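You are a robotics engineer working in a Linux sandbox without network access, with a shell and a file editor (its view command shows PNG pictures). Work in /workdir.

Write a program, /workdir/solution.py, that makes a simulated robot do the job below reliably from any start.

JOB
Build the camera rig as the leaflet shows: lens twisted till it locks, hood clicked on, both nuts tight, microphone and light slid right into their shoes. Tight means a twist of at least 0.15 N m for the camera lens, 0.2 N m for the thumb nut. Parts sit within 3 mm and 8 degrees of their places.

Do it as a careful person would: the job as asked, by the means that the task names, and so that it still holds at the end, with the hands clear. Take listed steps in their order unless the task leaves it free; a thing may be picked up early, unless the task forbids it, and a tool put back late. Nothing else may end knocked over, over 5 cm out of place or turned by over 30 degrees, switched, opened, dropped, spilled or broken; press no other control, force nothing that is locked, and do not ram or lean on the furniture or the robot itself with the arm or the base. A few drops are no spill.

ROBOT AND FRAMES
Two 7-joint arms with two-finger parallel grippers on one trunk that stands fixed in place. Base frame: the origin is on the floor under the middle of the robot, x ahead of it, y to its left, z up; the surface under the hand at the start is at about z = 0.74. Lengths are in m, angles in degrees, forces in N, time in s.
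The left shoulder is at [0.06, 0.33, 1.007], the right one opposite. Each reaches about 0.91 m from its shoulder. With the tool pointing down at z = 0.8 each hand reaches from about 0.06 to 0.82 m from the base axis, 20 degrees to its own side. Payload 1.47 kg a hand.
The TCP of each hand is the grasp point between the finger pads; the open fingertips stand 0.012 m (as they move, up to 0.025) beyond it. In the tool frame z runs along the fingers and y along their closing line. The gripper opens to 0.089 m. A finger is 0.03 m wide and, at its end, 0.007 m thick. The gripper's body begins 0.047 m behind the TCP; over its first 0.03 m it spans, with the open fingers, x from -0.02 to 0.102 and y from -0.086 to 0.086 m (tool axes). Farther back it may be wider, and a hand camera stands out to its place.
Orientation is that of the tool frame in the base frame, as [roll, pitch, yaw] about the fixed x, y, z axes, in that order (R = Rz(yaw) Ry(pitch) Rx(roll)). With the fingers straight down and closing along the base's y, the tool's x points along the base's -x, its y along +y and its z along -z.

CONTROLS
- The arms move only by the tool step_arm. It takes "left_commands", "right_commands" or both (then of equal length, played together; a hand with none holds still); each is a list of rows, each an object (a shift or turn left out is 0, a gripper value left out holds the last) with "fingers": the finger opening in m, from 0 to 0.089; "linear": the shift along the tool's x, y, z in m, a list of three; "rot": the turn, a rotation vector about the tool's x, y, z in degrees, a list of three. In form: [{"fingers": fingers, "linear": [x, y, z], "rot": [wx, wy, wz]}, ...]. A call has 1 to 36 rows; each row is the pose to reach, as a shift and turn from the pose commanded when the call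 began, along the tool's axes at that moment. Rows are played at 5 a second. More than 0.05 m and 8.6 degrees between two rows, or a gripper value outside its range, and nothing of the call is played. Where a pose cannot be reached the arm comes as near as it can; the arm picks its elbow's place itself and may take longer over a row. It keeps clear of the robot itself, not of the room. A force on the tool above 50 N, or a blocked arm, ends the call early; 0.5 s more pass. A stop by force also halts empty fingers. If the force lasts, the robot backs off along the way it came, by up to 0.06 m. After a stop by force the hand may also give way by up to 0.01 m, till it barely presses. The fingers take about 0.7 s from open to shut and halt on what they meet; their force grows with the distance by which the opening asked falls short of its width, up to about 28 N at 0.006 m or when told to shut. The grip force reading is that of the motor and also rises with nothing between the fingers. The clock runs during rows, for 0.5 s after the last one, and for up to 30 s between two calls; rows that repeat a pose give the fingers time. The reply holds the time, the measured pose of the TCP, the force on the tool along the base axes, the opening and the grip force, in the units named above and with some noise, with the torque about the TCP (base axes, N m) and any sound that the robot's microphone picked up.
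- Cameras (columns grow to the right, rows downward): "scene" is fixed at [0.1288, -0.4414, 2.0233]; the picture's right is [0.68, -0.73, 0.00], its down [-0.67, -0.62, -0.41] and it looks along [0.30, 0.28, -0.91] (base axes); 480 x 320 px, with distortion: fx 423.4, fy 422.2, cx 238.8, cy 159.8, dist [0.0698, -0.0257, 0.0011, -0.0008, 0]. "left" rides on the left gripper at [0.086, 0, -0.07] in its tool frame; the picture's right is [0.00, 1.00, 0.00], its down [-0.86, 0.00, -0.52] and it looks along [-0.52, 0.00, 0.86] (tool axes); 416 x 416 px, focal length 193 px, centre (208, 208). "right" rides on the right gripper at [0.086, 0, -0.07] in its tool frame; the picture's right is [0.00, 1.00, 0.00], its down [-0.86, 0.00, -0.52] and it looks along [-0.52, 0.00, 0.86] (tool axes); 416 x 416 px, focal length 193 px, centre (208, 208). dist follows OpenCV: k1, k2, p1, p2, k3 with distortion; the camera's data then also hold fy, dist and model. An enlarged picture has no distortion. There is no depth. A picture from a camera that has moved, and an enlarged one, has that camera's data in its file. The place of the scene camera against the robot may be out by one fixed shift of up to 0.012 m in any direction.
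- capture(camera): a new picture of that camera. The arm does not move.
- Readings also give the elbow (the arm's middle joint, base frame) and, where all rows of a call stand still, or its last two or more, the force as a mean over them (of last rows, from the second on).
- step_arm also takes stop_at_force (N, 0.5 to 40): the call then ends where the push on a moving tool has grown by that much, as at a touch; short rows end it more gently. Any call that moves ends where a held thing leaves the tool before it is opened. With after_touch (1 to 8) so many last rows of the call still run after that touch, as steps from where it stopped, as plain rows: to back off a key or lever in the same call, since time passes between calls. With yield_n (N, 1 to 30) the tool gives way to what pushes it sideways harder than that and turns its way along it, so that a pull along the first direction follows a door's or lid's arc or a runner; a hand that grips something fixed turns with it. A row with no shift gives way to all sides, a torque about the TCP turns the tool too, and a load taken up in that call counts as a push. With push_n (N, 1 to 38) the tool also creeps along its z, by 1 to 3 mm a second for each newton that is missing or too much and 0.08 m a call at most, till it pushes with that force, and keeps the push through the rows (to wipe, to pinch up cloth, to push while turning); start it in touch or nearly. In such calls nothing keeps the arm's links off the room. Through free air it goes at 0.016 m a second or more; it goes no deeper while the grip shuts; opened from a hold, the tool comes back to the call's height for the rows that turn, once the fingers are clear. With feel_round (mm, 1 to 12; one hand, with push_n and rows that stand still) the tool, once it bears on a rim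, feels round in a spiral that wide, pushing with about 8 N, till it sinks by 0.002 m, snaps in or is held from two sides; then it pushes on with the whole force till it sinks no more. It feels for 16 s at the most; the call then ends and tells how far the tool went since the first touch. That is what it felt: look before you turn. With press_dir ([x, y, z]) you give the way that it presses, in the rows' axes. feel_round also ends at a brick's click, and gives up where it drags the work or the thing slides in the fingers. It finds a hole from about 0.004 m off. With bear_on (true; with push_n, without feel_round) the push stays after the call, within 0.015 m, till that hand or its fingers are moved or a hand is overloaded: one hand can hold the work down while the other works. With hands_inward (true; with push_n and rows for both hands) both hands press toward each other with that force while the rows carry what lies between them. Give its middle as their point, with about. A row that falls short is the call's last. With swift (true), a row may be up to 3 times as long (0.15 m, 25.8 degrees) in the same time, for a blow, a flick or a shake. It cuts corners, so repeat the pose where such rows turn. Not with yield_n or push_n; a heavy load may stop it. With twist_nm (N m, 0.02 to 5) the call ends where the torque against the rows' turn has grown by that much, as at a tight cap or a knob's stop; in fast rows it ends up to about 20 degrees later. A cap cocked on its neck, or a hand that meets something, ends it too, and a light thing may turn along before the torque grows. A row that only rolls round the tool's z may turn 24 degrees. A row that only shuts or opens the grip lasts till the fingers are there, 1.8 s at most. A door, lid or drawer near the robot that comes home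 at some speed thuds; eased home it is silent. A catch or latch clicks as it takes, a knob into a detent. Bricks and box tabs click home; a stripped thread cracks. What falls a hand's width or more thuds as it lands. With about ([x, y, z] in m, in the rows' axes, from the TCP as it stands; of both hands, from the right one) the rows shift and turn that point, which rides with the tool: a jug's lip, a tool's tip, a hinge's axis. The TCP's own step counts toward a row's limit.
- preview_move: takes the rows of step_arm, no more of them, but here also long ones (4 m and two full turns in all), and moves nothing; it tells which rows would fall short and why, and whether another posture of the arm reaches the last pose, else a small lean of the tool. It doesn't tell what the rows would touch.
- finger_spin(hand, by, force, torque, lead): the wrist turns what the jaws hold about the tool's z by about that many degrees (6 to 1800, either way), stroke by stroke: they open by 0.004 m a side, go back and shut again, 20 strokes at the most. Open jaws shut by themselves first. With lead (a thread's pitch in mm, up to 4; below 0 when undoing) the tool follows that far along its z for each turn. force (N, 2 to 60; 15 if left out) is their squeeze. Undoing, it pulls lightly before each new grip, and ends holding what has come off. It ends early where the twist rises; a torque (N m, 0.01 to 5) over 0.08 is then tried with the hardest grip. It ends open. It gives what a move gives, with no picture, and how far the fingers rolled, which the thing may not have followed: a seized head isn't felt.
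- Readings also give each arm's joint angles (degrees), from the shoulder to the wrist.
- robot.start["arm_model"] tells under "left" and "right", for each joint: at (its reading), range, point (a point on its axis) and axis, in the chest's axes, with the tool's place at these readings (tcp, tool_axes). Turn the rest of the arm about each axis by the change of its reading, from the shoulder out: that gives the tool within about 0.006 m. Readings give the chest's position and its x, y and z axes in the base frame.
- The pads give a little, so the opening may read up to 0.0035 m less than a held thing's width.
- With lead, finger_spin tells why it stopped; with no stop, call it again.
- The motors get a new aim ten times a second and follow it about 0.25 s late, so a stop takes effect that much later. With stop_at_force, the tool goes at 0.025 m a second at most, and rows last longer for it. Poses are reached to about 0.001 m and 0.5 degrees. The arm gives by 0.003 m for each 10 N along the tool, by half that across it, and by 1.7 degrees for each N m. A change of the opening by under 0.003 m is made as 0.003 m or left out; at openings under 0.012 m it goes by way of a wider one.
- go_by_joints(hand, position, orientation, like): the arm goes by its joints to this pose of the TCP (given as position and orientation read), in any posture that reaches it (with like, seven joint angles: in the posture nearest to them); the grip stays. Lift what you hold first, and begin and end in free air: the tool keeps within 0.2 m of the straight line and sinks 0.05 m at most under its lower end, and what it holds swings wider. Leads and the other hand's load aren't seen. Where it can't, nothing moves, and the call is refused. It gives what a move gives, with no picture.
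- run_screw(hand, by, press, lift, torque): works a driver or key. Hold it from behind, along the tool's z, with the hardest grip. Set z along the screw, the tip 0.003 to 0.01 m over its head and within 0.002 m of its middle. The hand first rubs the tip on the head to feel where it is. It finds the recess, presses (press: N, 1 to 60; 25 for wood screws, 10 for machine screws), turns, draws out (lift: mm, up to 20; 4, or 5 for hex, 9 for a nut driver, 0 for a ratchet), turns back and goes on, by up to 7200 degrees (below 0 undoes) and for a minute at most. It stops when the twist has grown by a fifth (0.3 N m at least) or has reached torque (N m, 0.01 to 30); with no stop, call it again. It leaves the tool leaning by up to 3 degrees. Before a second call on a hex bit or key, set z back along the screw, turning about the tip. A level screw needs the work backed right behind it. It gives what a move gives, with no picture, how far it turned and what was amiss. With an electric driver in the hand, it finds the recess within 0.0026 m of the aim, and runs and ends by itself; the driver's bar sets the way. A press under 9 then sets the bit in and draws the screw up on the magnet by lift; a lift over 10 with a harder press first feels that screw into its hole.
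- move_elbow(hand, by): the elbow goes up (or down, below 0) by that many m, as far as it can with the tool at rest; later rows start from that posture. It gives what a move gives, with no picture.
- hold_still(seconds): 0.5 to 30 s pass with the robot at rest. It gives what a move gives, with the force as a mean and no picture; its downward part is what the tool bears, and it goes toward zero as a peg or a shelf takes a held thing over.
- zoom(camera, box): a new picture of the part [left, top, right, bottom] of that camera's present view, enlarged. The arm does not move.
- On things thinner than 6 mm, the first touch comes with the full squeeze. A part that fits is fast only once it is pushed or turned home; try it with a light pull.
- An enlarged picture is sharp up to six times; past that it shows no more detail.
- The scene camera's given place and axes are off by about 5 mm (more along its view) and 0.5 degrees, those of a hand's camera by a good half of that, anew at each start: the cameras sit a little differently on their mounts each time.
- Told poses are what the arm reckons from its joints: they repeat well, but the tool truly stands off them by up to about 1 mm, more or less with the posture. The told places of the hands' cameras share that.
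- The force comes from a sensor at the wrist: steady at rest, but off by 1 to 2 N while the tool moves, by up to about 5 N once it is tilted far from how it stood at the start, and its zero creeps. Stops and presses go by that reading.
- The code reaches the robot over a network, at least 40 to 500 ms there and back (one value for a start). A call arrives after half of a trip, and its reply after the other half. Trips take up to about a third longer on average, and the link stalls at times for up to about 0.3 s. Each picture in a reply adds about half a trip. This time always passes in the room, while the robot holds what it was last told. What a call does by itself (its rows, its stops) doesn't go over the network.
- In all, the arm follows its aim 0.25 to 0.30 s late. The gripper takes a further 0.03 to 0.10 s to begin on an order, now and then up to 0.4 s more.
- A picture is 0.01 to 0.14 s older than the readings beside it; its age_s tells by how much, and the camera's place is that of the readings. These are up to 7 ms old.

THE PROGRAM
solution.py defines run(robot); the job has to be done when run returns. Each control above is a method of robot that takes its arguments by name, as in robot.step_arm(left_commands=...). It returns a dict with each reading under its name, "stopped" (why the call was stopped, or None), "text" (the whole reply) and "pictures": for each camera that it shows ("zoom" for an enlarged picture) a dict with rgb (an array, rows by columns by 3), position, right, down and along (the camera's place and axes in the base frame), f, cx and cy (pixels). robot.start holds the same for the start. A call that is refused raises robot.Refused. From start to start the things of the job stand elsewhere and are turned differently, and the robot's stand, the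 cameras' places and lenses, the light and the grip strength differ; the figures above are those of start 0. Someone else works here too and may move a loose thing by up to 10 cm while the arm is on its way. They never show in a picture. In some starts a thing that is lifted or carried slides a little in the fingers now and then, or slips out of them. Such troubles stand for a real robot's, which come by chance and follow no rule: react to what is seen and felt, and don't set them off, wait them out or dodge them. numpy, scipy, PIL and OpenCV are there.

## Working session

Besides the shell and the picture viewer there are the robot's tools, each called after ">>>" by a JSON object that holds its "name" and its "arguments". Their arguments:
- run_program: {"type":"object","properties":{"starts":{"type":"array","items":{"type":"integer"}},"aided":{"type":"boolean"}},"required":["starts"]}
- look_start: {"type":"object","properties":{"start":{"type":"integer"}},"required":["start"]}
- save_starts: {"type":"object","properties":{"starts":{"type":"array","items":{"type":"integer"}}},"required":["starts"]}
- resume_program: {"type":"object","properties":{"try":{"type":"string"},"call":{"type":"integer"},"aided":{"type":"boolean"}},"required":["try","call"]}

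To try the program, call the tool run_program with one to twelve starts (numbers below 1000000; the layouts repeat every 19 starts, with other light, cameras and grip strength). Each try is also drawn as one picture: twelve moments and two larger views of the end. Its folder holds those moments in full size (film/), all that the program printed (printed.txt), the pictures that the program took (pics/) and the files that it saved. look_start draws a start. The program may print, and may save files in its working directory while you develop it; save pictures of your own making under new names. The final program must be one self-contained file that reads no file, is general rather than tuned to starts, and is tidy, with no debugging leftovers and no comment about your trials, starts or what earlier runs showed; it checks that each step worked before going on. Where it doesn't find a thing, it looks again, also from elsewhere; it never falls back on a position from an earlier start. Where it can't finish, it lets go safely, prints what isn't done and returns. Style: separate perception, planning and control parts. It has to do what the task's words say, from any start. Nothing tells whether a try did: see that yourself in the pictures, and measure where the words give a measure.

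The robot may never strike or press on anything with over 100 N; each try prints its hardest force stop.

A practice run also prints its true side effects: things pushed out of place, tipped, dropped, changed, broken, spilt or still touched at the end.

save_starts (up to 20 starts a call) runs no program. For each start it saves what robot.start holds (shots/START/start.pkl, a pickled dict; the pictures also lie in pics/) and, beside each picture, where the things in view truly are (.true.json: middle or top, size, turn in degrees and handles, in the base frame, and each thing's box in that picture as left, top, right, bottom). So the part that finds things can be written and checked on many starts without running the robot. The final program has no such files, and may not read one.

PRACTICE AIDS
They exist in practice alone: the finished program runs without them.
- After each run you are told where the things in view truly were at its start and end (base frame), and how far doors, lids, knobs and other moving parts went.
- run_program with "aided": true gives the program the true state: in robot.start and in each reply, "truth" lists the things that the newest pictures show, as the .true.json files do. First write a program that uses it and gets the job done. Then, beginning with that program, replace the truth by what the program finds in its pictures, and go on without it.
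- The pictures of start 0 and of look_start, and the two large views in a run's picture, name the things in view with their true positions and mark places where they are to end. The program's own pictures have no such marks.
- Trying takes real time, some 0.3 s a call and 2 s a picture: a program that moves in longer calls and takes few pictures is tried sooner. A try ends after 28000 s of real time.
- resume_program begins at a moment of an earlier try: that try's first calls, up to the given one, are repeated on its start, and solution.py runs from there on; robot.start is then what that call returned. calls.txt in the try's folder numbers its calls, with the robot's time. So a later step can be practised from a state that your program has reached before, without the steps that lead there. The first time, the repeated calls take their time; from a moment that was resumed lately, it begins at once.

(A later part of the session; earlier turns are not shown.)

>>> {"name": "run_program", "arguments": {"starts": [58,59,60,61,63,64,65,66], "aided": true}}

```text
start 58: the program ran to its end; ended at 1836 s after 742 calls; force stops 0; side effects: none; picture: runs/047_start58/film.png
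truly, at the start (base frame, m): rig base middle [0.618, -0.11, 0.793], turned -90.0 degrees; video camera middle [0.448, 0.002, 0.765], turned -175.0 degrees; battery pack middle [0.505, -0.094, 0.765], turned -20.0 degrees; top bar middle [0.745, -0.051, 0.762], turned -96.0 degrees; wooden grip middle [0.422, 0.177, 0.777], turned -57.0 degrees; wooden grip middle [0.596, 0.112, 0.777], turned 0.0 degrees; shotgun microphone middle [0.409, 0.097, 0.758], turned -40.0 degrees; video light middle [0.56, -0.291, 0.77], turned 88.0 degrees; amber filter middle [0.628, -0.337, 0.774], turned -105.0 degrees; camera lens middle [0.422, -0.134, 0.764], turned -87.0 degrees; lens hood middle [0.417, -0.376, 0.751], turned 104.0 degrees; thumb nut middle [0.56, 0.064, 0.747], turned 11.0 degrees; thumb nut middle [0.527, 0.133, 0.747], turned -3.0 degrees; large sail middle [0.455, -0.458, 0.784], turned -90.0 degrees
truly, at the end (base frame, m): rig base middle [0.625, -0.11, 0.793], turned -89.0 degrees; video camera middle [0.604, -0.11, 0.787], turned -89.0 degrees; battery pack middle [0.657, -0.11, 0.778], turned -89.0 degrees; top bar middle [0.608, -0.111, 0.835], turned -90.0 degrees; wooden grip middle [0.607, -0.002, 0.79], turned -58.0 degrees; wooden grip middle [0.609, -0.218, 0.79], turned 61.0 degrees; shotgun microphone middle [0.615, -0.063, 0.854], turned -89.0 degrees; video light middle [0.619, -0.158, 0.866], turned -90.0 degrees; amber filter middle [0.613, -0.158, 0.883], turned -90.0 degrees; camera lens middle [0.56, -0.11, 0.786], turned 90.0 degrees; lens hood middle [0.532, -0.111, 0.786], turned 91.0 degrees; thumb nut middle [0.609, -0.218, 0.843], turned -98.0 degrees; thumb nut middle [0.607, -0.002, 0.843], turned 1.0 degrees; large sail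 middle [0.455, -0.458, 0.784], turned -90.0 degrees; large sail middle [0.455, -0.513, 0.784], turned -90.0 degrees; large sail middle [0.455, -0.568, 0.784], turned -90.0 degrees
MODE flips
hood: the hood does not click with this end
left nut: the left nut does not take the thread with this end
BUILT
real 2374 cpu 470

start 59: the program ran to its end; ended at 2133 s after 861 calls; force stops 0; side effects: none; picture: runs/047_start59/film.png
truly, at the start (base frame, m): rig base middle [0.6, -0.029, 0.793], turned 88.0 degrees; video camera middle [0.417, 0.074, 0.765], turned -174.0 degrees; battery pack middle [0.477, -0.161, 0.765], turned 2.0 degrees; top bar middle [0.747, -0.1, 0.762], turned -91.0 degrees; wooden grip middle [0.35, 0.155, 0.777], turned 114.0 degrees; wooden grip middle [0.459, 0.164, 0.777], turned 64.0 degrees; shotgun microphone middle [0.373, 0.242, 0.758], turned 6.0 degrees; video light middle [0.5, -0.214, 0.77], turned 17.0 degrees; amber filter middle [0.577, -0.246, 0.774], turned -98.0 degrees; camera lens middle [0.398, -0.024, 0.764], turned 0.0 degrees; lens hood middle [0.377, -0.228, 0.751], turned 44.0 degrees; thumb nut middle [0.543, 0.177, 0.747], turned -97.0 degrees; thumb nut middle [0.6, 0.153, 0.747], turned -100.0 degrees; large sail middle [0.455, -0.358, 0.784], turned -90.0 degrees; filter block middle [0.576, -0.246, 0.749], turned -98.0 degrees; large sail middle [0.455, -0.413, 0.784], turned -90.0 degrees
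truly, at the end (base frame, m): rig base middle [0.615, -0.032, 0.793], turned -93.0 degrees; video camera middle [0.595, -0.031, 0.787], turned -94.0 degrees; battery pack middle [0.647, -0.034, 0.778], turned -93.0 degrees; top bar middle [0.598, -0.031, 0.835], turned -94.0 degrees; wooden grip middle [0.592, -0.139, 0.79], turned 107.0 degrees; wooden grip middle [0.604, 0.076, 0.79], turned 61.0 degrees; shotgun microphone middle [0.608, 0.016, 0.854], turned -94.0 degrees; video light middle [0.606, -0.079, 0.866], turned -93.0 degrees; amber filter middle [0.599, -0.078, 0.883], turned -93.0 degrees; camera lens middle [0.551, -0.028, 0.786], turned 86.0 degrees; lens hood middle [0.522, -0.026, 0.786], turned -94.0 degrees; thumb nut middle [0.604, 0.076, 0.843], turned -2.0 degrees; thumb nut middle [0.592, -0.139, 0.843], turned 176.0 degrees; large sail middle [0.455, -0.413, 0.784], turned -90.0 degrees; large sail middle [0.455, -0.468, 0.784], turned -90.0 degrees; large sail middle [0.455, -0.358, 0.784], turned -90.0 degrees
MODE flips
hood: the hood does not click with this end
hood: the hood is not in its place
hood: the hood does not click with this end
left nut: the left nut does not take the thread with this end
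BUILT
real 2984 cpu 664

start 60: the program ran to its end; ended at 1593 s after 667 calls; force stops 0; side effects: none; picture: runs/047_start60/film.png
truly, at the start (base frame, m): rig base middle [0.633, -0.102, 0.793], turned -89.0 degrees; video camera middle [0.433, -0.026, 0.765], turned -86.0 degrees; battery pack middle [0.358, -0.105, 0.765], turned 98.0 degrees; top bar middle [0.746, -0.085, 0.762], turned -92.0 degrees; wooden grip middle [0.52, -0.055, 0.777], turned -128.0 degrees; wooden grip middle [0.518, -0.166, 0.777], turned -87.0 degrees; shotgun microphone middle [0.42, 0.099, 0.758], turned -31.0 degrees; video light middle [0.533, -0.321, 0.77], turned -65.0 degrees; amber filter middle [0.667, -0.344, 0.774], turned -114.0 degrees; camera lens middle [0.439, -0.146, 0.764], turned -6.0 degrees; lens hood middle [0.418, -0.27, 0.751], turned 27.0 degrees; thumb nut middle [0.56, 0.088, 0.747], turned -96.0 degrees; thumb nut middle [0.505, 0.146, 0.747], turned 156.0 degrees; large sail middle [0.455, -0.458, 0.784], turned -90.0 degrees; large sail middle [0.455, -0.513, 0.784], turned -90.0 degrees; long mast middle [0.62, -0.465, 0.813], turned -90.0 degrees
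truly, at the end (base frame, m): rig base middle [0.637, -0.104, 0.793], turned -90.0 degrees; video camera middle [0.617, -0.104, 0.787], turned -90.0 degrees; battery pack middle [0.669, -0.104, 0.778], turned 90.0 degrees; top bar middle [0.62, -0.104, 0.835], turned -90.0 degrees; wooden grip middle [0.62, -0.212, 0.79], turned -127.0 degrees; wooden grip middle [0.62, 0.004, 0.79], turned -88.0 degrees; shotgun microphone middle [0.627, -0.056, 0.854], turned -89.0 degrees; video light middle [0.63, -0.152, 0.866], turned -89.0 degrees; amber filter middle [0.674, -0.274, 0.752], turned -120.0 degrees; camera lens middle [0.572, -0.104, 0.786], turned 90.0 degrees; lens hood middle [0.544, -0.104, 0.786], turned -90.0 degrees; thumb nut middle [0.62, -0.212, 0.843], turned -113.0 degrees; thumb nut middle [0.62, 0.004, 0.843], turned 137.0 degrees; large sail middle [0.455, -0.458, 0.784], turned -90.0 degrees; large sail middle [0.455, -0.513, 0.784], turned -90.0 degrees; large sail middle [0.455, -0.568, 0.784], turned -90.0 degrees
MODE ['battery', 'lens', 'microphone', 'light', 'filter']
battery: it slipped
lens: it slipped
microphone: it slipped
light: it slipped
filter: it slipped
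filter: there is no place to set the filter down
filter: there is no place to set the filter down
filter: there is no place to set the filter down
filter: there is no place to set the filter down
filter: there is no place to set the filter down
filter: there is no place to set the filter down
GAVE UP giving up on the filter
real 1943 cpu 278

start 61: the program ran to its end; ended at 1932 s after 704 calls; force stops 0; side effects: none; picture: runs/047_start61/film.png
truly, at the start (base frame, m): rig base middle [0.619, -0.127, 0.793], turned -87.0 degrees; video camera middle [0.429, -0.019, 0.765], turned -96.0 degrees; battery pack middle [0.749, -0.334, 0.765], turned -171.0 degrees; top bar middle [0.746, -0.142, 0.762], turned -86.0 degrees; wooden grip middle [0.735, 0.022, 0.777], turned 18.0 degrees; wooden grip middle [0.61, 0.093, 0.777], turned 129.0 degrees; shotgun microphone middle [0.394, 0.1, 0.758], turned 55.0 degrees; video light middle [0.503, -0.356, 0.77], turned 155.0 degrees; amber filter middle [0.616, -0.334, 0.774], turned -89.0 degrees; camera lens middle [0.478, -0.135, 0.764], turned -102.0 degrees; lens hood middle [0.407, -0.236, 0.751], turned -88.0 degrees; thumb nut middle [0.508, 0.059, 0.747], turned -25.0 degrees; thumb nut middle [0.525, 0.109, 0.747], turned -175.0 degrees; large sail middle [0.455, -0.459, 0.784], turned -90.0 degrees
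truly, at the end (base frame, m): rig base middle [0.63, -0.13, 0.793], turned -89.0 degrees; video camera middle [0.61, -0.13, 0.787], turned -89.0 degrees; battery pack middle [0.662, -0.13, 0.778], turned -89.0 degrees; top bar middle [0.612, -0.131, 0.835], turned -89.0 degrees; wooden grip middle [0.614, -0.238, 0.79], turned -72.0 degrees; wooden grip middle [0.612, -0.023, 0.79], turned 159.0 degrees; shotgun microphone middle [0.619, -0.083, 0.854], turned -89.0 degrees; video light middle [0.624, -0.179, 0.866], turned -89.0 degrees; amber filter middle [0.617, -0.18, 0.883], turned -89.0 degrees; camera lens middle [0.566, -0.13, 0.786], turned 91.0 degrees; lens hood middle [0.537, -0.131, 0.786], turned -89.0 degrees; thumb nut middle [0.614, -0.238, 0.843], turned -44.0 degrees; thumb nut middle [0.612, -0.022, 0.843], turned -132.0 degrees; large sail middle [0.455, -0.459, 0.784], turned -90.0 degrees; large sail middle [0.455, -0.514, 0.784], turned -90.0 degrees; large sail middle [0.455, -0.569, 0.784], turned -90.0 degrees
MODE flips
hood: the hood does not click with this end
left nut: the left nut does not take the thread with this end
BUILT
real 2447 cpu 485

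start 63: the program ran to its end; ended at 1980 s after 843 calls; force stops 0; side effects: none; picture: runs/047_start63/film.png
truly, at the start (base frame, m): rig base middle [0.681, -0.04, 0.793], turned -92.0 degrees; video camera middle [0.512, 0.035, 0.765], turned 153.0 degrees; battery pack middle [0.412, -0.228, 0.765], turned -108.0 degrees; top bar middle [0.795, -0.034, 0.762], turned -95.0 degrees; wooden grip middle [0.584, -0.059, 0.777], turned 115.0 degrees; wooden grip middle [0.778, 0.134, 0.777], turned -165.0 degrees; shotgun microphone middle [0.432, 0.177, 0.758], turned -78.0 degrees; video light middle [0.585, -0.301, 0.77], turned -65.0 degrees; amber filter middle [0.696, -0.315, 0.774], turned -102.0 degrees; camera lens middle [0.49, -0.084, 0.764], turned -87.0 degrees; lens hood middle [0.562, -0.17, 0.751], turned -38.0 degrees; thumb nut middle [0.679, 0.182, 0.747], turned -78.0 degrees; thumb nut middle [0.544, 0.15, 0.747], turned 52.0 degrees; large sail middle [0.505, -0.409, 0.784], turned -90.0 degrees
truly, at the end (base frame, m): rig base middle [0.69, -0.037, 0.793], turned -91.0 degrees; video camera middle [0.669, -0.037, 0.787], turned -91.0 degrees; battery pack middle [0.722, -0.038, 0.778], turned -91.0 degrees; top bar middle [0.673, -0.037, 0.835], turned -91.0 degrees; wooden grip middle [0.671, -0.145, 0.79], turned 115.0 degrees; wooden grip middle [0.675, 0.071, 0.79], turned 131.0 degrees; shotgun microphone middle [0.681, 0.01, 0.854], turned -92.0 degrees; video light middle [0.683, -0.085, 0.866], turned -91.0 degrees; amber filter middle [0.676, -0.085, 0.883], turned -91.0 degrees; camera lens middle [0.625, -0.036, 0.786], turned -91.0 degrees; lens hood middle [0.597, -0.035, 0.786], turned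 -91.0 degrees; thumb nut middle [0.674, 0.071, 0.843], turned 138.0 degrees; thumb nut middle [0.671, -0.145, 0.843], turned 30.0 degrees; large sail middle [0.505, -0.409, 0.784], turned -90.0 degrees; large sail middle [0.505, -0.464, 0.784], turned -90.0 degrees; large sail middle [0.505, -0.519, 0.784], turned -90.0 degrees
MODE flips
lens: the lens is not where it was
hood: the hood does not click with this end
left nut: the left nut does not take the thread with this end
BUILT
real 2429 cpu 430

start 64: the program ran to its end; ended at 1652 s after 681 calls; force stops 0; side effects: none; picture: runs/047_start64/film.png
truly, at the start (base frame, m): rig base middle [0.638, -0.124, 0.793], turned -90.0 degrees; video camera middle [0.404, -0.023, 0.765], turned -117.0 degrees; battery pack middle [0.523, -0.116, 0.765], turned 146.0 degrees; top bar middle [0.745, -0.01, 0.762], turned -92.0 degrees; wooden grip middle [0.4, 0.144, 0.777], turned -146.0 degrees; wooden grip middle [0.574, 0.108, 0.777], turned 152.0 degrees; shotgun microphone middle [0.397, 0.086, 0.758], turned 97.0 degrees; video light middle [0.479, -0.316, 0.77], turned -80.0 degrees; amber filter middle [0.559, -0.316, 0.774], turned -58.0 degrees; camera lens middle [0.437, -0.139, 0.764], turned 157.0 degrees; lens hood middle [0.39, -0.346, 0.751], turned 59.0 degrees; thumb nut middle [0.518, 0.05, 0.747], turned 87.0 degrees; thumb nut middle [0.499, 0.152, 0.747], turned -71.0 degrees; filter block middle [0.558, -0.317, 0.749], turned -58.0 degrees; large sail middle [0.455, -0.458, 0.784], turned -90.0 degrees; large sail middle [0.455, -0.513, 0.784], turned -90.0 degrees
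truly, at the end (base frame, m): rig base middle [0.641, -0.125, 0.793], turned -91.0 degrees; video camera middle [0.62, -0.125, 0.787], turned -91.0 degrees; battery pack middle [0.673, -0.126, 0.778], turned 89.0 degrees; top bar middle [0.624, -0.126, 0.835], turned -90.0 degrees; wooden grip middle [0.625, -0.017, 0.79], turned -147.0 degrees; wooden grip middle [0.623, -0.233, 0.79], turned 161.0 degrees; shotgun microphone middle [0.631, -0.078, 0.854], turned -91.0 degrees; video light middle [0.633, -0.174, 0.866], turned -91.0 degrees; amber filter middle [0.594, -0.282, 0.749], turned -56.0 degrees; camera lens middle [0.576, -0.124, 0.786], turned -91.0 degrees; lens hood middle [0.548, -0.124, 0.786], turned -91.0 degrees; thumb nut middle [0.623, -0.233, 0.843], turned 106.0 degrees; thumb nut middle [0.625, -0.017, 0.843], turned -94.0 degrees; large sail middle [0.455, -0.458, 0.784], turned -90.0 degrees; large sail middle [0.455, -0.513, 0.784], turned -90.0 degrees; large sail middle [0.455, -0.568, 0.784], turned -90.0 degrees
MODE ['battery', 'lens', 'right grip', 'microphone', 'filter']
battery: it slipped
lens: it slipped
right grip: it slipped
microphone: it slipped
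filter: it slipped
filter: there is no place to set the filter down
filter: there is no place to set the filter down
filter: there is no place to set the filter down
filter: there is no place to set the filter down
filter: there is no place to set the filter down
filter: there is no place to set the filter down
GAVE UP giving up on the filter
real 2151 cpu 428

start 65: the program ran to its end; ended at 1506 s after 672 calls; force stops 0; side effects: none; picture: runs/047_start65/film.png
truly, at the start (base frame, m): rig base middle [0.621, -0.105, 0.793], turned -95.0 degrees; video camera middle [0.438, -0.024, 0.765], turned -4.0 degrees; battery pack middle [0.44, -0.34, 0.765], turned -45.0 degrees; top bar middle [0.739, -0.078, 0.762], turned -91.0 degrees; wooden grip middle [0.663, 0.106, 0.777], turned -86.0 degrees; wooden grip middle [0.562, 0.17, 0.777], turned -131.0 degrees; shotgun microphone middle [0.404, 0.062, 0.758], turned 85.0 degrees; video light middle [0.515, -0.375, 0.77], turned 97.0 degrees; amber filter middle [0.676, -0.369, 0.774], turned -121.0 degrees; camera lens middle [0.494, -0.135, 0.764], turned -159.0 degrees; lens hood middle [0.408, -0.216, 0.751], turned -83.0 degrees; thumb nut middle [0.496, 0.057, 0.747], turned -144.0 degrees; thumb nut middle [0.469, 0.137, 0.747], turned -91.0 degrees; large sail middle [0.455, -0.458, 0.784], turned -90.0 degrees; large sail middle [0.455, -0.513, 0.784], turned -90.0 degrees; long mast middle [0.62, -0.465, 0.813], turned -90.0 degrees
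truly, at the end (base frame, m): rig base middle [0.626, -0.104, 0.793], turned -94.0 degrees; video camera middle [0.605, -0.102, 0.787], turned -94.0 degrees; battery pack middle [0.658, -0.106, 0.778], turned -94.0 degrees; top bar middle [0.609, -0.103, 0.835], turned -94.0 degrees; wooden grip middle [0.601, -0.21, 0.79], turned -179.0 degrees; wooden grip middle [0.616, 0.005, 0.79], turned -105.0 degrees; shotgun microphone middle [0.619, -0.055, 0.854], turned -94.0 degrees; video light middle [0.616, -0.152, 0.866], turned -94.0 degrees; amber filter middle [0.61, -0.152, 0.883], turned -94.0 degrees; camera lens middle [0.561, -0.099, 0.786], turned -94.0 degrees; lens hood middle [0.533, -0.097, 0.786], turned -94.0 degrees; thumb nut middle [0.601, -0.21, 0.843], turned -139.0 degrees; thumb nut middle [0.616, 0.005, 0.843], turned -123.0 degrees; large sail middle [0.455, -0.458, 0.784], turned -90.0 degrees; large sail middle [0.455, -0.513, 0.784], turned -90.0 degrees; large sail middle [0.455, -0.568, 0.784], turned -90.0 degrees
MODE ['battery', 'bar', 'microphone', 'filter']
battery: it slipped
bar: it slipped
microphone: it slipped
microphone: the microphone is not in its place
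filter: it slipped
BUILT
real 1861 cpu 244

start 66: the program ran to its end; ended at 2042 s after 842 calls; force stops 0; side effects: none; picture: runs/047_start66/film.png
truly, at the start (base frame, m): rig base middle [0.618, -0.232, 0.793], turned 88.0 degrees; video camera middle [0.449, -0.096, 0.765], turned -11.0 degrees; battery pack middle [0.4, -0.431, 0.765], turned 20.0 degrees; top bar middle [0.731, -0.151, 0.762], turned -90.0 degrees; wooden grip middle [0.662, -0.042, 0.777], turned -57.0 degrees; wooden grip middle [0.422, -0.018, 0.777], turned 97.0 degrees; shotgun microphone middle [0.36, 0.028, 0.758], turned -158.0 degrees; video light middle [0.552, -0.407, 0.77], turned 165.0 degrees; amber filter middle [0.635, -0.474, 0.774], turned -81.0 degrees; camera lens middle [0.452, -0.267, 0.764], turned 10.0 degrees; lens hood middle [0.372, -0.316, 0.751], turned 10.0 degrees; thumb nut middle [0.559, -0.011, 0.747], turned -56.0 degrees; thumb nut middle [0.482, 0.054, 0.747], turned 65.0 degrees; large sail middle [0.455, -0.558, 0.784], turned -90.0 degrees; long mast middle [0.62, -0.565, 0.813], turned -90.0 degrees; filter block middle [0.633, -0.474, 0.749], turned -81.0 degrees
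truly, at the end (base frame, m): rig base middle [0.627, -0.232, 0.793], turned -93.0 degrees; video camera middle [0.607, -0.23, 0.787], turned -93.0 degrees; battery pack middle [0.659, -0.233, 0.778], turned -93.0 degrees; top bar middle [0.61, -0.23, 0.835], turned -93.0 degrees; wooden grip middle [0.605, -0.339, 0.79], turned -2.0 degrees; wooden grip middle [0.615, -0.122, 0.79], turned 94.0 degrees; shotgun microphone middle [0.619, -0.183, 0.854], turned -93.0 degrees; video light middle [0.618, -0.279, 0.866], turned -93.0 degrees; amber filter middle [0.612, -0.278, 0.883], turned -93.0 degrees; camera lens middle [0.563, -0.228, 0.786], turned 86.0 degrees; lens hood middle [0.534, -0.226, 0.786], turned -93.0 degrees; thumb nut middle [0.604, -0.339, 0.843], turned -77.0 degrees; thumb nut middle [0.615, -0.123, 0.843], turned 90.0 degrees; large sail middle [0.455, -0.558, 0.784], turned -90.0 degrees; large sail middle [0.455, -0.613, 0.784], turned -90.0 degrees; large sail middle [0.455, -0.668, 0.784], turned -90.0 degrees
MODE flips
lens: the lens is not where it was
hood: the camera can't be held still
hood: the camera can't be held still
hood: the hood does not click with this end
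left nut: the left nut does not take the thread with this end
BUILT
real 2657 cpu 501
```

```bash
cd /workdir && ls && ls src dev && wc -l src/* && ls runs 2>/dev/null | tail -20
```

```text
build.py
dev
lib.py
log.txt
mont.py
pics
runs
shots
solution.py
src
start0
dev:
ap.py
bs.py
col.py
crop.py
d1.py
d2.py
dims.py
dk.py
dl.sh
ds.py
e1.py
e10.py
e2.py
e3.py
e4.py
e5.py
e6.py
e7.py
e8.py
e9.py
ex.py
eye0.pkl
flip.py
hd.py
hook.py
lay.py
lg.sh
lib_old.py
mk.py
mo.py
ms.py
p1.py
p2.py
p3.py
p4.py
rf.py
sc.py
sc2.py
se.py
sh2.py
show.py
sr.py
src_039
src_043
src_045
src_old
st.py
start0.py
sub.py
sv.py
sv2.py
t.py
tb.py
tc.py
tc2.py
tf.py
tf2.py
tools.py
tp.py
ts.py
tt.py
x.pkl
x0.py
x1.py
x2.py
x3.py
x4.py
x5.py
x6.py
x7.py
y1.py
y2.py
y3.py
y9.py
z1.py

src:
00_head.py
10_shape.py
15_things.py
30_vision.py
32_fit.py
34_find.py
36_eyes.py
40_kin.py
45_plan.py
60_arms.py
70_handle.py
80_job.py
   122 src/00_head.py
   155 src/10_shape.py
   369 src/15_things.py
   211 src/30_vision.py
   135 src/32_fit.py
   151 src/34_find.py
   139 src/36_eyes.py
   102 src/40_kin.py
   567 src/45_plan.py
   145 src/60_arms.py
   291 src/70_handle.py
   396 src/80_job.py
  2783 total
045_start50
045_start52
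045_start53
045_start62
046_start42
046_start48
046_start52
046_start54
046_start55
046_start57
046_start62
046_start81
047_start58
047_start59
047_start60
047_start61
047_start63
047_start64
047_start65
047_start66
```

```bash
cd /workdir && cat src/00_head.py src/15_things.py
```

```text
"""Builds the camera rig of the leaflet, step by step, with two arms and their hand cameras.

Parts of this file: geometry, models of the things, perception, planning, control, the job.
Lengths are in metres, angles in degrees, poses are 4 x 4 matrices.
"""
import collections
import contextlib
import functools
import itertools

import cv2
import numpy as np
from scipy import ndimage
from scipy.spatial import ConvexHull, cKDTree
from scipy.spatial.transform import Rotation

MM = 0.001
TABLE_Z = 0.74
EX, EY, EZ = np.eye(3)


class Trouble(Exception):
    """A step did not work as planned."""


class Refusal(Trouble):
    """The robot refused a call; nothing moved."""


class WrongEnd(Trouble):
    """A part that looks the same from both ends was offered the wrong way round."""


# What ends a step: trouble, or a picture or a plan that can't be worked out.
FAULTS = (Trouble, ArithmeticError, LookupError, ValueError, cv2.error)


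# ======================================================================================
# Geometry
# ======================================================================================

def unit(v):
    v = np.asarray(v, float)
    return v / np.maximum(np.linalg.norm(v, axis=-1, keepdims=True), 1e-12)


def pose(rotation=None, position=None):
    t = np.eye(4)
    if rotation is not None:
        t[:3, :3] = rotation
    if position is not None:
        t[:3, 3] = position
    return t


def shift(x=0.0, y=0.0, z=0.0):
    return pose(position=(x, y, z))


def turn(axis, degrees):
    return pose(cv2.Rodrigues(unit(axis) * np.radians(degrees))[0])


def turn_about(point, axis, degrees):
    return shift(*point) @ turn(axis, degrees) @ shift(*-np.asarray(point))


def inverse(t):
    return pose(t[:3, :3].T, -t[:3, :3].T @ t[:3, 3])


def apply(t, points):
    return np.asarray(points) @ t[:3, :3].T + t[:3, 3]


def rotation_vector(t):
    return Rotation.from_matrix(t[:3, :3]).as_rotvec(degrees=True)


def small_motion(v):
    """The pose for a shift v[:3] and a rotation vector v[3:] in radians."""
    return pose(cv2.Rodrigues(np.array(v[3:6], float))[0], v[:3])


def difference(a, b):
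    """Distance and angle between two poses."""
    return np.linalg.norm(a[:3, 3] - b[:3, 3]), np.linalg.norm(rotation_vector(inverse(a) @ b))


def blend(a, b, s):
    step = Rotation.from_rotvec(s * rotation_vector(inverse(a) @ b), degrees=True).as_matrix()
    return pose(a[:3, :3] @ step, (1 - s) * a[:3, 3] + s * b[:3, 3])


def flat_pose(x, y, yaw, z=TABLE_Z):
    return shift(x, y, z) @ turn(EZ, yaw)


def yaw_of(t):
    return np.degrees(np.arctan2(t[1, 0], t[0, 0]))


def wrap(angle, period=360.0):
    return (angle + period / 2) % period - period / 2


def frame(y_axis, z_axis, position=(0, 0, 0)):
    z = unit(z_axis)
    x = unit(np.cross(y_axis, z))
    return pose(np.column_stack([x, np.cross(z, x), z]), position)


def raised(t, height):
    return shift(z=height) @ t


def moved(t, vector):
    return shift(*vector) @ t


def angle_between(a, b):
    return np.degrees(np.arccos(np.clip(unit(a) @ unit(b), -1, 1)))


ALONG_X = pose(np.column_stack([EY, EZ, EX]))
ALONG_Y = pose(np.column_stack([EX, EZ, -EY]))
SIDES = (-1, 1)


def base_shape():
    s = Shape().paint("slate").box((-130, 130), (-52.5, 52.5), (1, 13), 2.6).paint("red")
    section = [(0, 13), (4, 13), (4, 21.75), (1.4, 21.75), (0, 18.55)]
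    for y, half_x, half_y, arm in ((-17.5, 56.5, 22.5, 12), (32.5, 34.5, 11.5, 8)):
        for i, j in itertools.product(SIDES, SIDES):
            s.prism([(i * (half_x + u), z) for u, z in section], -y - j * (half_y - arm), -y - j * (half_y + 4), ALONG_Y)
            s.prism([(y + j * (half_y + u), z) for u, z in section], i * (half_x - arm), i * (half_x + 4), ALONG_X)
    for i in SIDES:
        at = shift(i * 0.108, -0.0175)
        s.paint("metal").turned([(3.8, 13), (3.8, 105.2), (3, 106.8)], at=at).circle(3.8, 13, at).circle(3, 106.8, at)
    return s


def camera_shape():
    s = Shape().paint("metal").box((-56, 56), (-33, 33), (0, 44), 4)
    s.paint("dark").box((-56, 56), (-22.5, 10.5), (4, 44.1), seen=False)
    for y in (-22.5, 10.5):
        s.line((-52, y, 44.1), (52, y, 44.1))
    s.box((-9, 9), (-6, 6), (44, 44.4))
    for x, radius, height in ((-42, 4.6, 35), (-25, 7.5, 34.5), (36, 8.5, 34.5)):
        s.cylinder(radius, 33, height, at=shift(x * MM, 0, 0.022) @ turn(EX, -90))
    return s.paint("metal").cylinder(27, 44, 50, 20.3)


def lens_shape():
    s = Shape().paint("metal").cylinder(20, 0, 4.8)
    s.paint("dark").cylinder(27, 4.8, 40.8).turned([(27.4, 17.3), (27.4, 32.3)]).cylinder(24.4, 40.8, 46.5)
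    s.paint("red").cylinder(27.1, 35.6, 37.6)
    return s.circle(23.2, 47.3).paint("glass").cylinder(17.9, 47.2, 47.4)


def hood_shape():
    return Shape().cylinder(28.95, 0, 21.8, 24.85)


def battery_shape():
    s = Shape().paint("blue").box((-33.9, 33.9), (-10.9, 10.9), (0, 50), 2.7).paint("print")
    return s.box((-25, 25), (-11, 11), (29.5, 37.5), seen=False)


def grip_shape():
    s = Shape().paint("wood").turned([(14.1, 0), (16.1, 18.5), (16.85, 37), (16.1, 55.5), (14.1, 73.8)])
    return s.circle(14.1, 0).circle(14.1, 73.8).circle(4.25, 0).circle(4.25, 73.8)


def bar_shape():
    s = Shape().paint("slate").box((-125, 125), (-25, 25), (0, 8.9), 0.65).paint("metal")
    for i in SIDES:
        s.circle(4.45, 0, shift(i * 0.108)).circle(4.45, 8.9, shift(i * 0.108))
        at = shift(i * 0.048)
        s.box((-14.6, 14.6), (20.4, 24.3), (8.9, 15.7), at=at)
        for k in SIDES:
            s.prism([(k * 14.6, -1), (k * 14.6, 20.4), (k * 6.8, 20.4), (k * 6.8, 3.2), (k * 8.8, -1)], 12.6, 15.7, at)
            s.box((k * 10.6, k * 14.6), (-1, 20.4), (8.9, 12.6), seen=False, at=at)
            s.line((k * 14.6, -1, 8.9), (k * 14.6, 20.4, 8.9), at=at)
    return s


def nut_shape():
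    return Shape().paint("red").cylinder(13.45, 0, 13.8).circle(4.15, 0).circle(4.15, 13.8)


def foot_shape(y):
    outline = [(-10, y - 10), (10, y - 10), (10, y + 8.5), (8.5, y + 10), (-8.5, y + 10), (-10, y + 8.5)]
    return Shape().prism(outline, 0, 3).box((-6, 6), (y - 7.3, y + 7.3), (3, 13.4))


def microphone_shape():
    at = shift(z=0.0233) @ turn(EX, -90)
    s = foot_shape(3.3).cylinder(9.9, 7.35, 39.1, at=at).paint("red").cylinder(10, 12.1, 15.4, at=at)
    foam = [(6.55, -38.9), (9.75, -38), (12.1, -35.7), (12.95, -32.5), (12.95, 5.3), (12.5, 6.7), (11.6, 7.35)]
    return s.paint("foam").turned(foam, at=at)


def light_shape():
    s = foot_shape(-0.3).box((-34.9, 34.9), (-4.3, 11.6), (13.2, 59.8), 1.7)
    s.paint("panel").box((-30.3, 30.3), (-4.5, -4.3), (17, 58)).paint("dark")
    s.box((-34.9, 34.9), (-11.9, -4.3), (13.2, 17))
    for i in SIDES:
        s.box((i * 31.8, i * 34.9), (-11.9, -4.3), (17, 51.6)).box((i * 28.2, i * 31.8), (-11.9, -8.9), (17, 49.6))
    return s


def filter_shape():
    plate = [(-28, 0), (28, 0), (30.9, 2.9), (30.9, 43.6), (-30.9, 43.6), (-30.9, 2.9)]
    return Shape().paint("amber").prism(plate, -1.6, 1.6, ALONG_Y).box((-11.6, 11.6), (-1.6, 1.6), (43.6, 59.4))


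def filter_in_block_shape():
    return filter_shape().paint("wood").box((-42, 42), (-18, 18), (-4, 14), seen=False)


def finger_tip(gap):
    """How far the fingertips stand beyond the TCP at an opening."""
    return np.sqrt(0.055 ** 2 - (gap / 2 - 0.008935) ** 2) - 0.030039


def gripper_boxes(gap):
    """The +y half of the gripper as boxes in the tool frame: x, y and z spans and a margin, in mm."""
    g, t = gap / 2 / MM, finger_tip(gap) / MM
    return [((-16, 16), (g, g + 6.5), (t - 42, t - 3), 1), ((-13, 13), (g, g + 6.5), (t - 3, t), 1),
            ((-8, 8), (g + 6, g + 13), (t - 45, t - 9), 1.5), ((-14, 14), (g, g + 20), (t - 60, t - 42), 3),
            ((-8, 8), (g, g + 32), (t - 72, t - 52), 4), ((-8, 8), (min(g, 14), g + 44), (t - 104, t - 64), 5),
            ((-24, 24), (0, 51), (-80, -47), 5), ((-38, 38), (0, 51), (-150, -80), 6),
            ((-57, -33), (0, 16), (-122, -84), 6), ((70, 106), (0, 14), (-105, -66), 6),
            ((30, 90), (0, 14), (-135, -95), 6), ((-42, 42), (0, 42), (-290, -150), 8)]


@functools.cache
def gripper_shape(gap):
    s = Shape()
    for (xs, ys, zs, _), side in itertools.product(gripper_boxes(gap)[:7], SIDES):
        s.box(xs, side * np.array(ys), zs, seen=False)
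    return s


class Pinch:
    """A pair of opposite faces to take a thing by; in mm.

    The fingertips pass the middle by one of the depths. The cost marks pinches that hold less well. The
    tool may come from the angles round the pinch's axis, and lean about the thing's x.
    """

    def __init__(self, middle, axis, width, depths, cost=0.0, angles=range(-165, 181, 15), leans=(0,)):
        self.middle, self.axis, self.width = np.array(middle) * MM, axis, width * MM
        self.depths, self.cost, self.angles, self.leans = np.array(depths) * MM, cost, angles, leans


class Kind:
    """A kind of part: its shape, its pinches, its symmetry about z, and the ways it can rest.

    The first rest is the one it is laid out in: raised by its holder, if it has one, which may hide some of it.
    The leanings are all attitudes, some degrees apart, for when it lies on other things. Let go on the table
    at the tilts under topples, it falls into its first and its second rest. A mirrored kind looks the same from both
    ends; a two-ended one also works either way round.
    """

    def __init__(self, shape, pinches, fold=1, tipped=(), holder=0.0, with_holder=None, topples=(),
                 mirrored=False, two_ended=False):
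        self.shape, self.pinches, self.fold = shape, pinches, fold
        self.holder, self.with_holder, self.topples = holder, with_holder, topples
        self.mirrored, self.two_ended = mirrored, two_ended
        self.round = fold > 2
        self.cloud = shape.cloud
        corners = np.vstack(shape.solids)
        self.middle = (corners.min(0) + corners.max(0)) / 2
        self.radius = np.linalg.norm(corners - self.middle, axis=1).max()
        self.twins = [turn(EZ, 360 * k / fold) for k in range(fold)]
        self.rests = [shift(z=holder)] + [self.lying(turn(axis, degrees)) for axis, degrees in tipped]
        farthest = 90 if mirrored else max([abs(degrees) for _, degrees in tipped], default=0)
        self.leanings = [self.lying(turn(EX, tilt) @ turn(EZ, spin)) for tilt in range(0, farthest + 18, 18)
                         for spin in np.arange(0, 1 if self.round else 360 / fold, 18 / max(np.sin(np.radians(tilt)), 0.05))]
        self.end_over = turn_about(self.middle, EX, 180)

    def alike(self, where):
        """The poses that are all the same as one; what is two-ended may be taken either way once it is tipped."""
        ends = [where, where @ self.end_over] if self.two_ended and where[2, 2] < 0.7 else [where]
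        return [end @ twin for end in ends for twin in self.twins]

    def lying(self, attitude):
        rest = attitude @ shift(*-self.middle)
        return raised(rest, -apply(rest, self.cloud)[:, 2].min())

    def stands(self, present):
        """The ways to set it on the bare table, the best first, as a rest and a lean on that to let go in."""
        rests = self.rests[bool(self.holder):]
        stands = [(rest, np.eye(4)) for k, rest in enumerate(rests) if k < 2 or angle_between(rest[2, :3], present[2, :3]) < 20]
        for k, tilt in enumerate(self.topples):
            stands.insert(2 * k + 1, (rests[k], inverse(rests[k]) @ self.lying(turn(EX, tilt))))
        return stands

    def shape_at(self, resting):
        in_holder = resting[2, 2] > 0.97 and (resting[2, 3] + 0.004) % TABLE_Z < 0.012
        return self.with_holder if self.with_holder and in_holder else self.shape


def make_kinds():
    return {
        "base": Kind(base_shape(), [Pinch((0, 30.5, 17), EX, 77, (3.4,)), Pinch((0, 30.5, 17), EX, 77, (1.5,), 1, (-8, 8))]),
        "battery": Kind(battery_shape(), [Pinch((0, 0, 34), EY, 22, (8,)), Pinch((0, 0, 34), EX, 68, (8,), 0.5),
                                          Pinch((0, 0, 25), EX, 68, (2, 7), 1), Pinch((0, 0, 25), EZ, 50, (7,), 1)],
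                        2, [(EX, 90), (EY, 90)]),
        "camera": Kind(camera_shape(), [Pinch((5.5, 0, 26), EY, 66, (12,)), Pinch((-45, 19, 22), EZ, 44, (11,)),
                                        Pinch((45, 19, 22), EZ, 44, (11,)), Pinch((-45, -19, 22), EZ, 44, (11,), 1),
                                        Pinch((45, -19, 22), EZ, 44, (11,), 1)],
                       1, [(EX, 90), (EX, -90), (EX, 180), (EY, 90), (EY, -90)]),
        "lens": Kind(lens_shape(), [Pinch((0, 0, 27), EY, 54, (12, 7))], 12, [(EX, 90), (EX, 180)]),
        "hood": Kind(hood_shape(), [Pinch((0, 0, 14), EY, 58, (9, 6, 2.5))], 12, [(EX, 90), (EX, 180)],
                     mirrored=True),
        "grip": Kind(grip_shape(), [Pinch((0, 0, 42), EY, 32, (11, 8))], 12, [(EX, 90)], two_ended=True),
        "bar": Kind(bar_shape(), [Pinch((0, 0, 4.5), EY, 50, (2.5,), 2)]
                    + [Pinch((x, 0, 4.5), EY, 50, (7.5, 5), abs(x) / 40, range(-30, 31, 15), (0, -8, 8, -15, 15))
                       for x in (0, -24, 24, -48, 48)],
                    1, [(EX, 0), (EX, 180)], 0.014),
        "nut": Kind(nut_shape(), [Pinch((0, 0, 8), EY, 27, (4.5,)), Pinch((0, 0, 5), EY, 27, (2.5,), 2)],
                    12, [(EX, 90), (EX, 180)], topples=(30, 105), mirrored=True),
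        "microphone": Kind(microphone_shape(), [Pinch((0, -6, 23.3), EX, 26, (9, 4)), Pinch((0, 31, 23.3), EZ, 20, (7,), 2)],
                           1, [(EY, 95), (EY, -95), (EY, 180)]),
        "light": Kind(light_shape(), [Pinch((0, 0, 30), EX, 70, (13, 4, -6)), Pinch((0, 3.6, 46), EY, 16, (8,), 1)],
                      1, [(EX, 90), (EX, -90), (EY, 90), (EY, -90), (EX, 180)]),
        "filter": Kind(filter_shape(), [Pinch((0, 0, 53), EY, 3.2, (6.5,)), Pinch((0, 0, 53), EX, 23.2, (6.5,), 1.5),
                                        Pinch((0, 0, 20), EX, 61.8, (1.9,), 2, (-90, 90)),
                                        Pinch((0, 0, 56), EX, 23.2, (1.9,), 3, (-90, 90)),
                                        Pinch((0, 0, 29.7), EZ, 59.4, (1.9,), 3, (0, 180))],
                       2, [(EX, 90)], 0.004, filter_in_block_shape()),
    }


class Thing:
    """One part and what is known of it.

    Its seat is its place on its host, the part that takes it; entry leads from there to where it first enters
    the host. Its carrier is the hand that holds it, the host it has entered, or None if it lies loose; local
    is its pose on that carrier. It is done once its joint has been finished and checked.
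    """

    def __init__(self, name, kind, host=None, seat=None, entry=None):
        self.name, self.kind, self.host, self.seat, self.entry = name, kind, host, seat, entry
        self.carrier, self.local, self.width = None, np.eye(4), None
        self.found, self.done, self.last_seen = False, False, None

    @property
    def pose(self):
        return self.local if self.carrier is None else self.carrier.pose @ self.local

    @property
    def fitted(self):
        return isinstance(self.carrier, Thing)

    @property
    def shape(self):
        return self.kind.shape if self.carrier else self.kind.shape_at(self.local)

    @property
    def known(self):
        return self.carrier.known if self.fitted else self.found

    def lose(self):
        self.last_seen = self.middle()
        self.local, self.carrier, self.found, self.done = self.pose, None, False, False

    def take(self, hand, where):
        if not isinstance(self.carrier, Hand):
            self.last_seen = self.middle()
        self.put(where, hand)
        self.width = hand.gap

    def put(self, where, carrier=None):
        self.carrier, self.found = carrier, True
        self.local = where if carrier is None else inverse(carrier.pose) @ where

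    def propped(self):
        """Whether it lies on something other than the table or its own holder."""
        middle, up = self.middle()[2] - TABLE_Z, self.pose[2, :3]
        return not any(abs(apply(rest, self.kind.middle)[2] - middle) < 4 * MM and
                       any(angle_between((rest @ twin)[2, :3], up) < 16 for twin in self.kind.twins) for rest in self.kind.rests)

    def ground(self):
        """Keeps a loose thing from being reckoned lower than the table."""
        self.put(raised(self.pose, max(TABLE_Z - apply(self.pose, self.kind.cloud)[:, 2].min(), 0)))

    def depth(self):
        return self.carrier.depth() + 1 if self.fitted else 0

    def middle(self):
        return apply(self.pose, self.kind.middle)

    def cloud(self):
        return apply(self.pose, self.shape.cloud)

    def surroundings(self):
        return self.middle() + 1.15 * (self.cloud() - self.middle()) + 0.012 * unit(self.cloud() - self.middle())

    def goal(self):
        return self.host.pose @ self.seat

    def misfit(self):
        """How far it is from its seat: along its way in, across that, and in degrees."""
        offset, outward = inverse(self.goal()) @ self.pose, unit(self.entry)
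        gap = apply(offset, self.kind.middle) - self.kind.middle
        angle = angle_between(offset[:3, 2], EZ) if self.kind.round else min(
            difference(offset, twin)[1] for twin in self.kind.twins)
        return gap @ outward, np.linalg.norm(np.cross(gap, outward)), angle

    def has_entered(self):
        return np.all(np.less(self.misfit(), (np.linalg.norm(self.entry), 3 * MM, 8)))

    def is_home(self):
        return np.all(np.less(self.misfit(), (2 * MM, 2.5 * MM, 6)))


class Hand:
    """One arm's last readings. aim is the pose it was last told, mount the told place of its camera in the
    tool frame, flaw how the camera truly sits against that, and tint how it shows the gripper's grey."""

    def __init__(self, name):
        self.name, self.side = name, 1 if name == "left" else -1
        self.pose = self.aim = self.joints = self.gap = self.force = self.torque = self.mount = self.other = None
        self.flaw, self.tint = np.eye(4), None

    def moment(self, point, axis):
        """The torque on the hand about an axis through a point."""
        return (self.torque + np.cross(self.pose[:3, 3] - point, self.force)) @ axis


class World:
    """All that is known: hands, parts, points on other things (clutter) and points of bare table.

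    On the base, x runs along it and -y is the lens side.
    """

    def __init__(self):
        self.hands = left, right = Hand("left"), Hand("right")
        left.other, right.other = right, left
        self.clutter, self.bare = np.zeros((0, 3)), np.zeros((0, 2))
        kinds, self.things = make_kinds(), {}
        for name, host, seat, entry in [
                ("base", None, None, 0),
                ("battery", "base", shift(0, 0.0325, 0.013), 7 * EZ),
                ("camera", "base", shift(0, 0.0045, 0.046) @ turn(EX, 90), 7 * EY),
                ("lens", "camera", shift(z=0.0452), 4 * EZ),
                ("hood", "lens", shift(z=0.041), 5 * EZ),
                ("left grip", "base", shift(-0.108, -0.0175, 0.013), 90 * EZ),
                ("right grip", "base", shift(0.108, -0.0175, 0.013), 90 * EZ),
                ("bar", "base", shift(0, -0.0175, 0.087), 18 * EZ),
                ("left nut", "base", shift(-0.108, -0.0175, 0.096), 9 * EZ),
                ("right nut", "base", shift(0.108, -0.0175, 0.096), 9 * EZ),
                ("microphone", "bar", shift(-0.048, 0.0071, 0.009), -17 * EY),
                ("light", "bar", shift(0.048, 0.0107, 0.009), -17 * EY),
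                ("filter", "light", shift(0, -0.0065, 0.017), 30 * EZ)]:
            self.things[name] = Thing(name, kinds[name.split()[-1]], self.things.get(host), seat, entry * MM)
        self.base = self.things["base"]

    def known(self):
        return [thing for thing in self.things.values() if thing.known]

    def lost(self):
        return [thing for thing in self.things.values() if not thing.known and not thing.fitted]

    def loose(self):
        return [thing for thing in self.known() if thing.carrier is None]

    def movable(self):
        """The parts that a knock could shift: loose ones, and fitted ones that nothing holds fast."""
        held_by = {"lens": "lens", "hood": "hood", "camera": "bar", "grip": "bar", "bar": "left nut", "nut": "bar"}
        fast = [t for t in self.known() for name, holder in held_by.items() if t.name.endswith(name) and self.things[holder].done]
        return [t for t in self.known() if t.host and (t.carrier is None or t.done and t not in fast)]

    def riders(self, host):
        """All that is fitted to a thing, or to that again."""
        direct = [thing for thing in self.things.values() if thing.carrier is host]
        return direct + [rider for thing in direct for rider in self.riders(thing)]

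    def load(self, hand):
        return next((thing for thing in self.things.values() if thing.carrier is hand), None)

    def pair_up(self):
        """Of two loose parts alike, the one farther left is to go left."""
        for kind in ("grip", "nut"):
            left, right = self.things["left " + kind], self.things["right " + kind]
            if left in self.loose() and right in self.loose() and left.middle()[1] < right.middle()[1]:
                left.local, right.local = right.local, left.local
```

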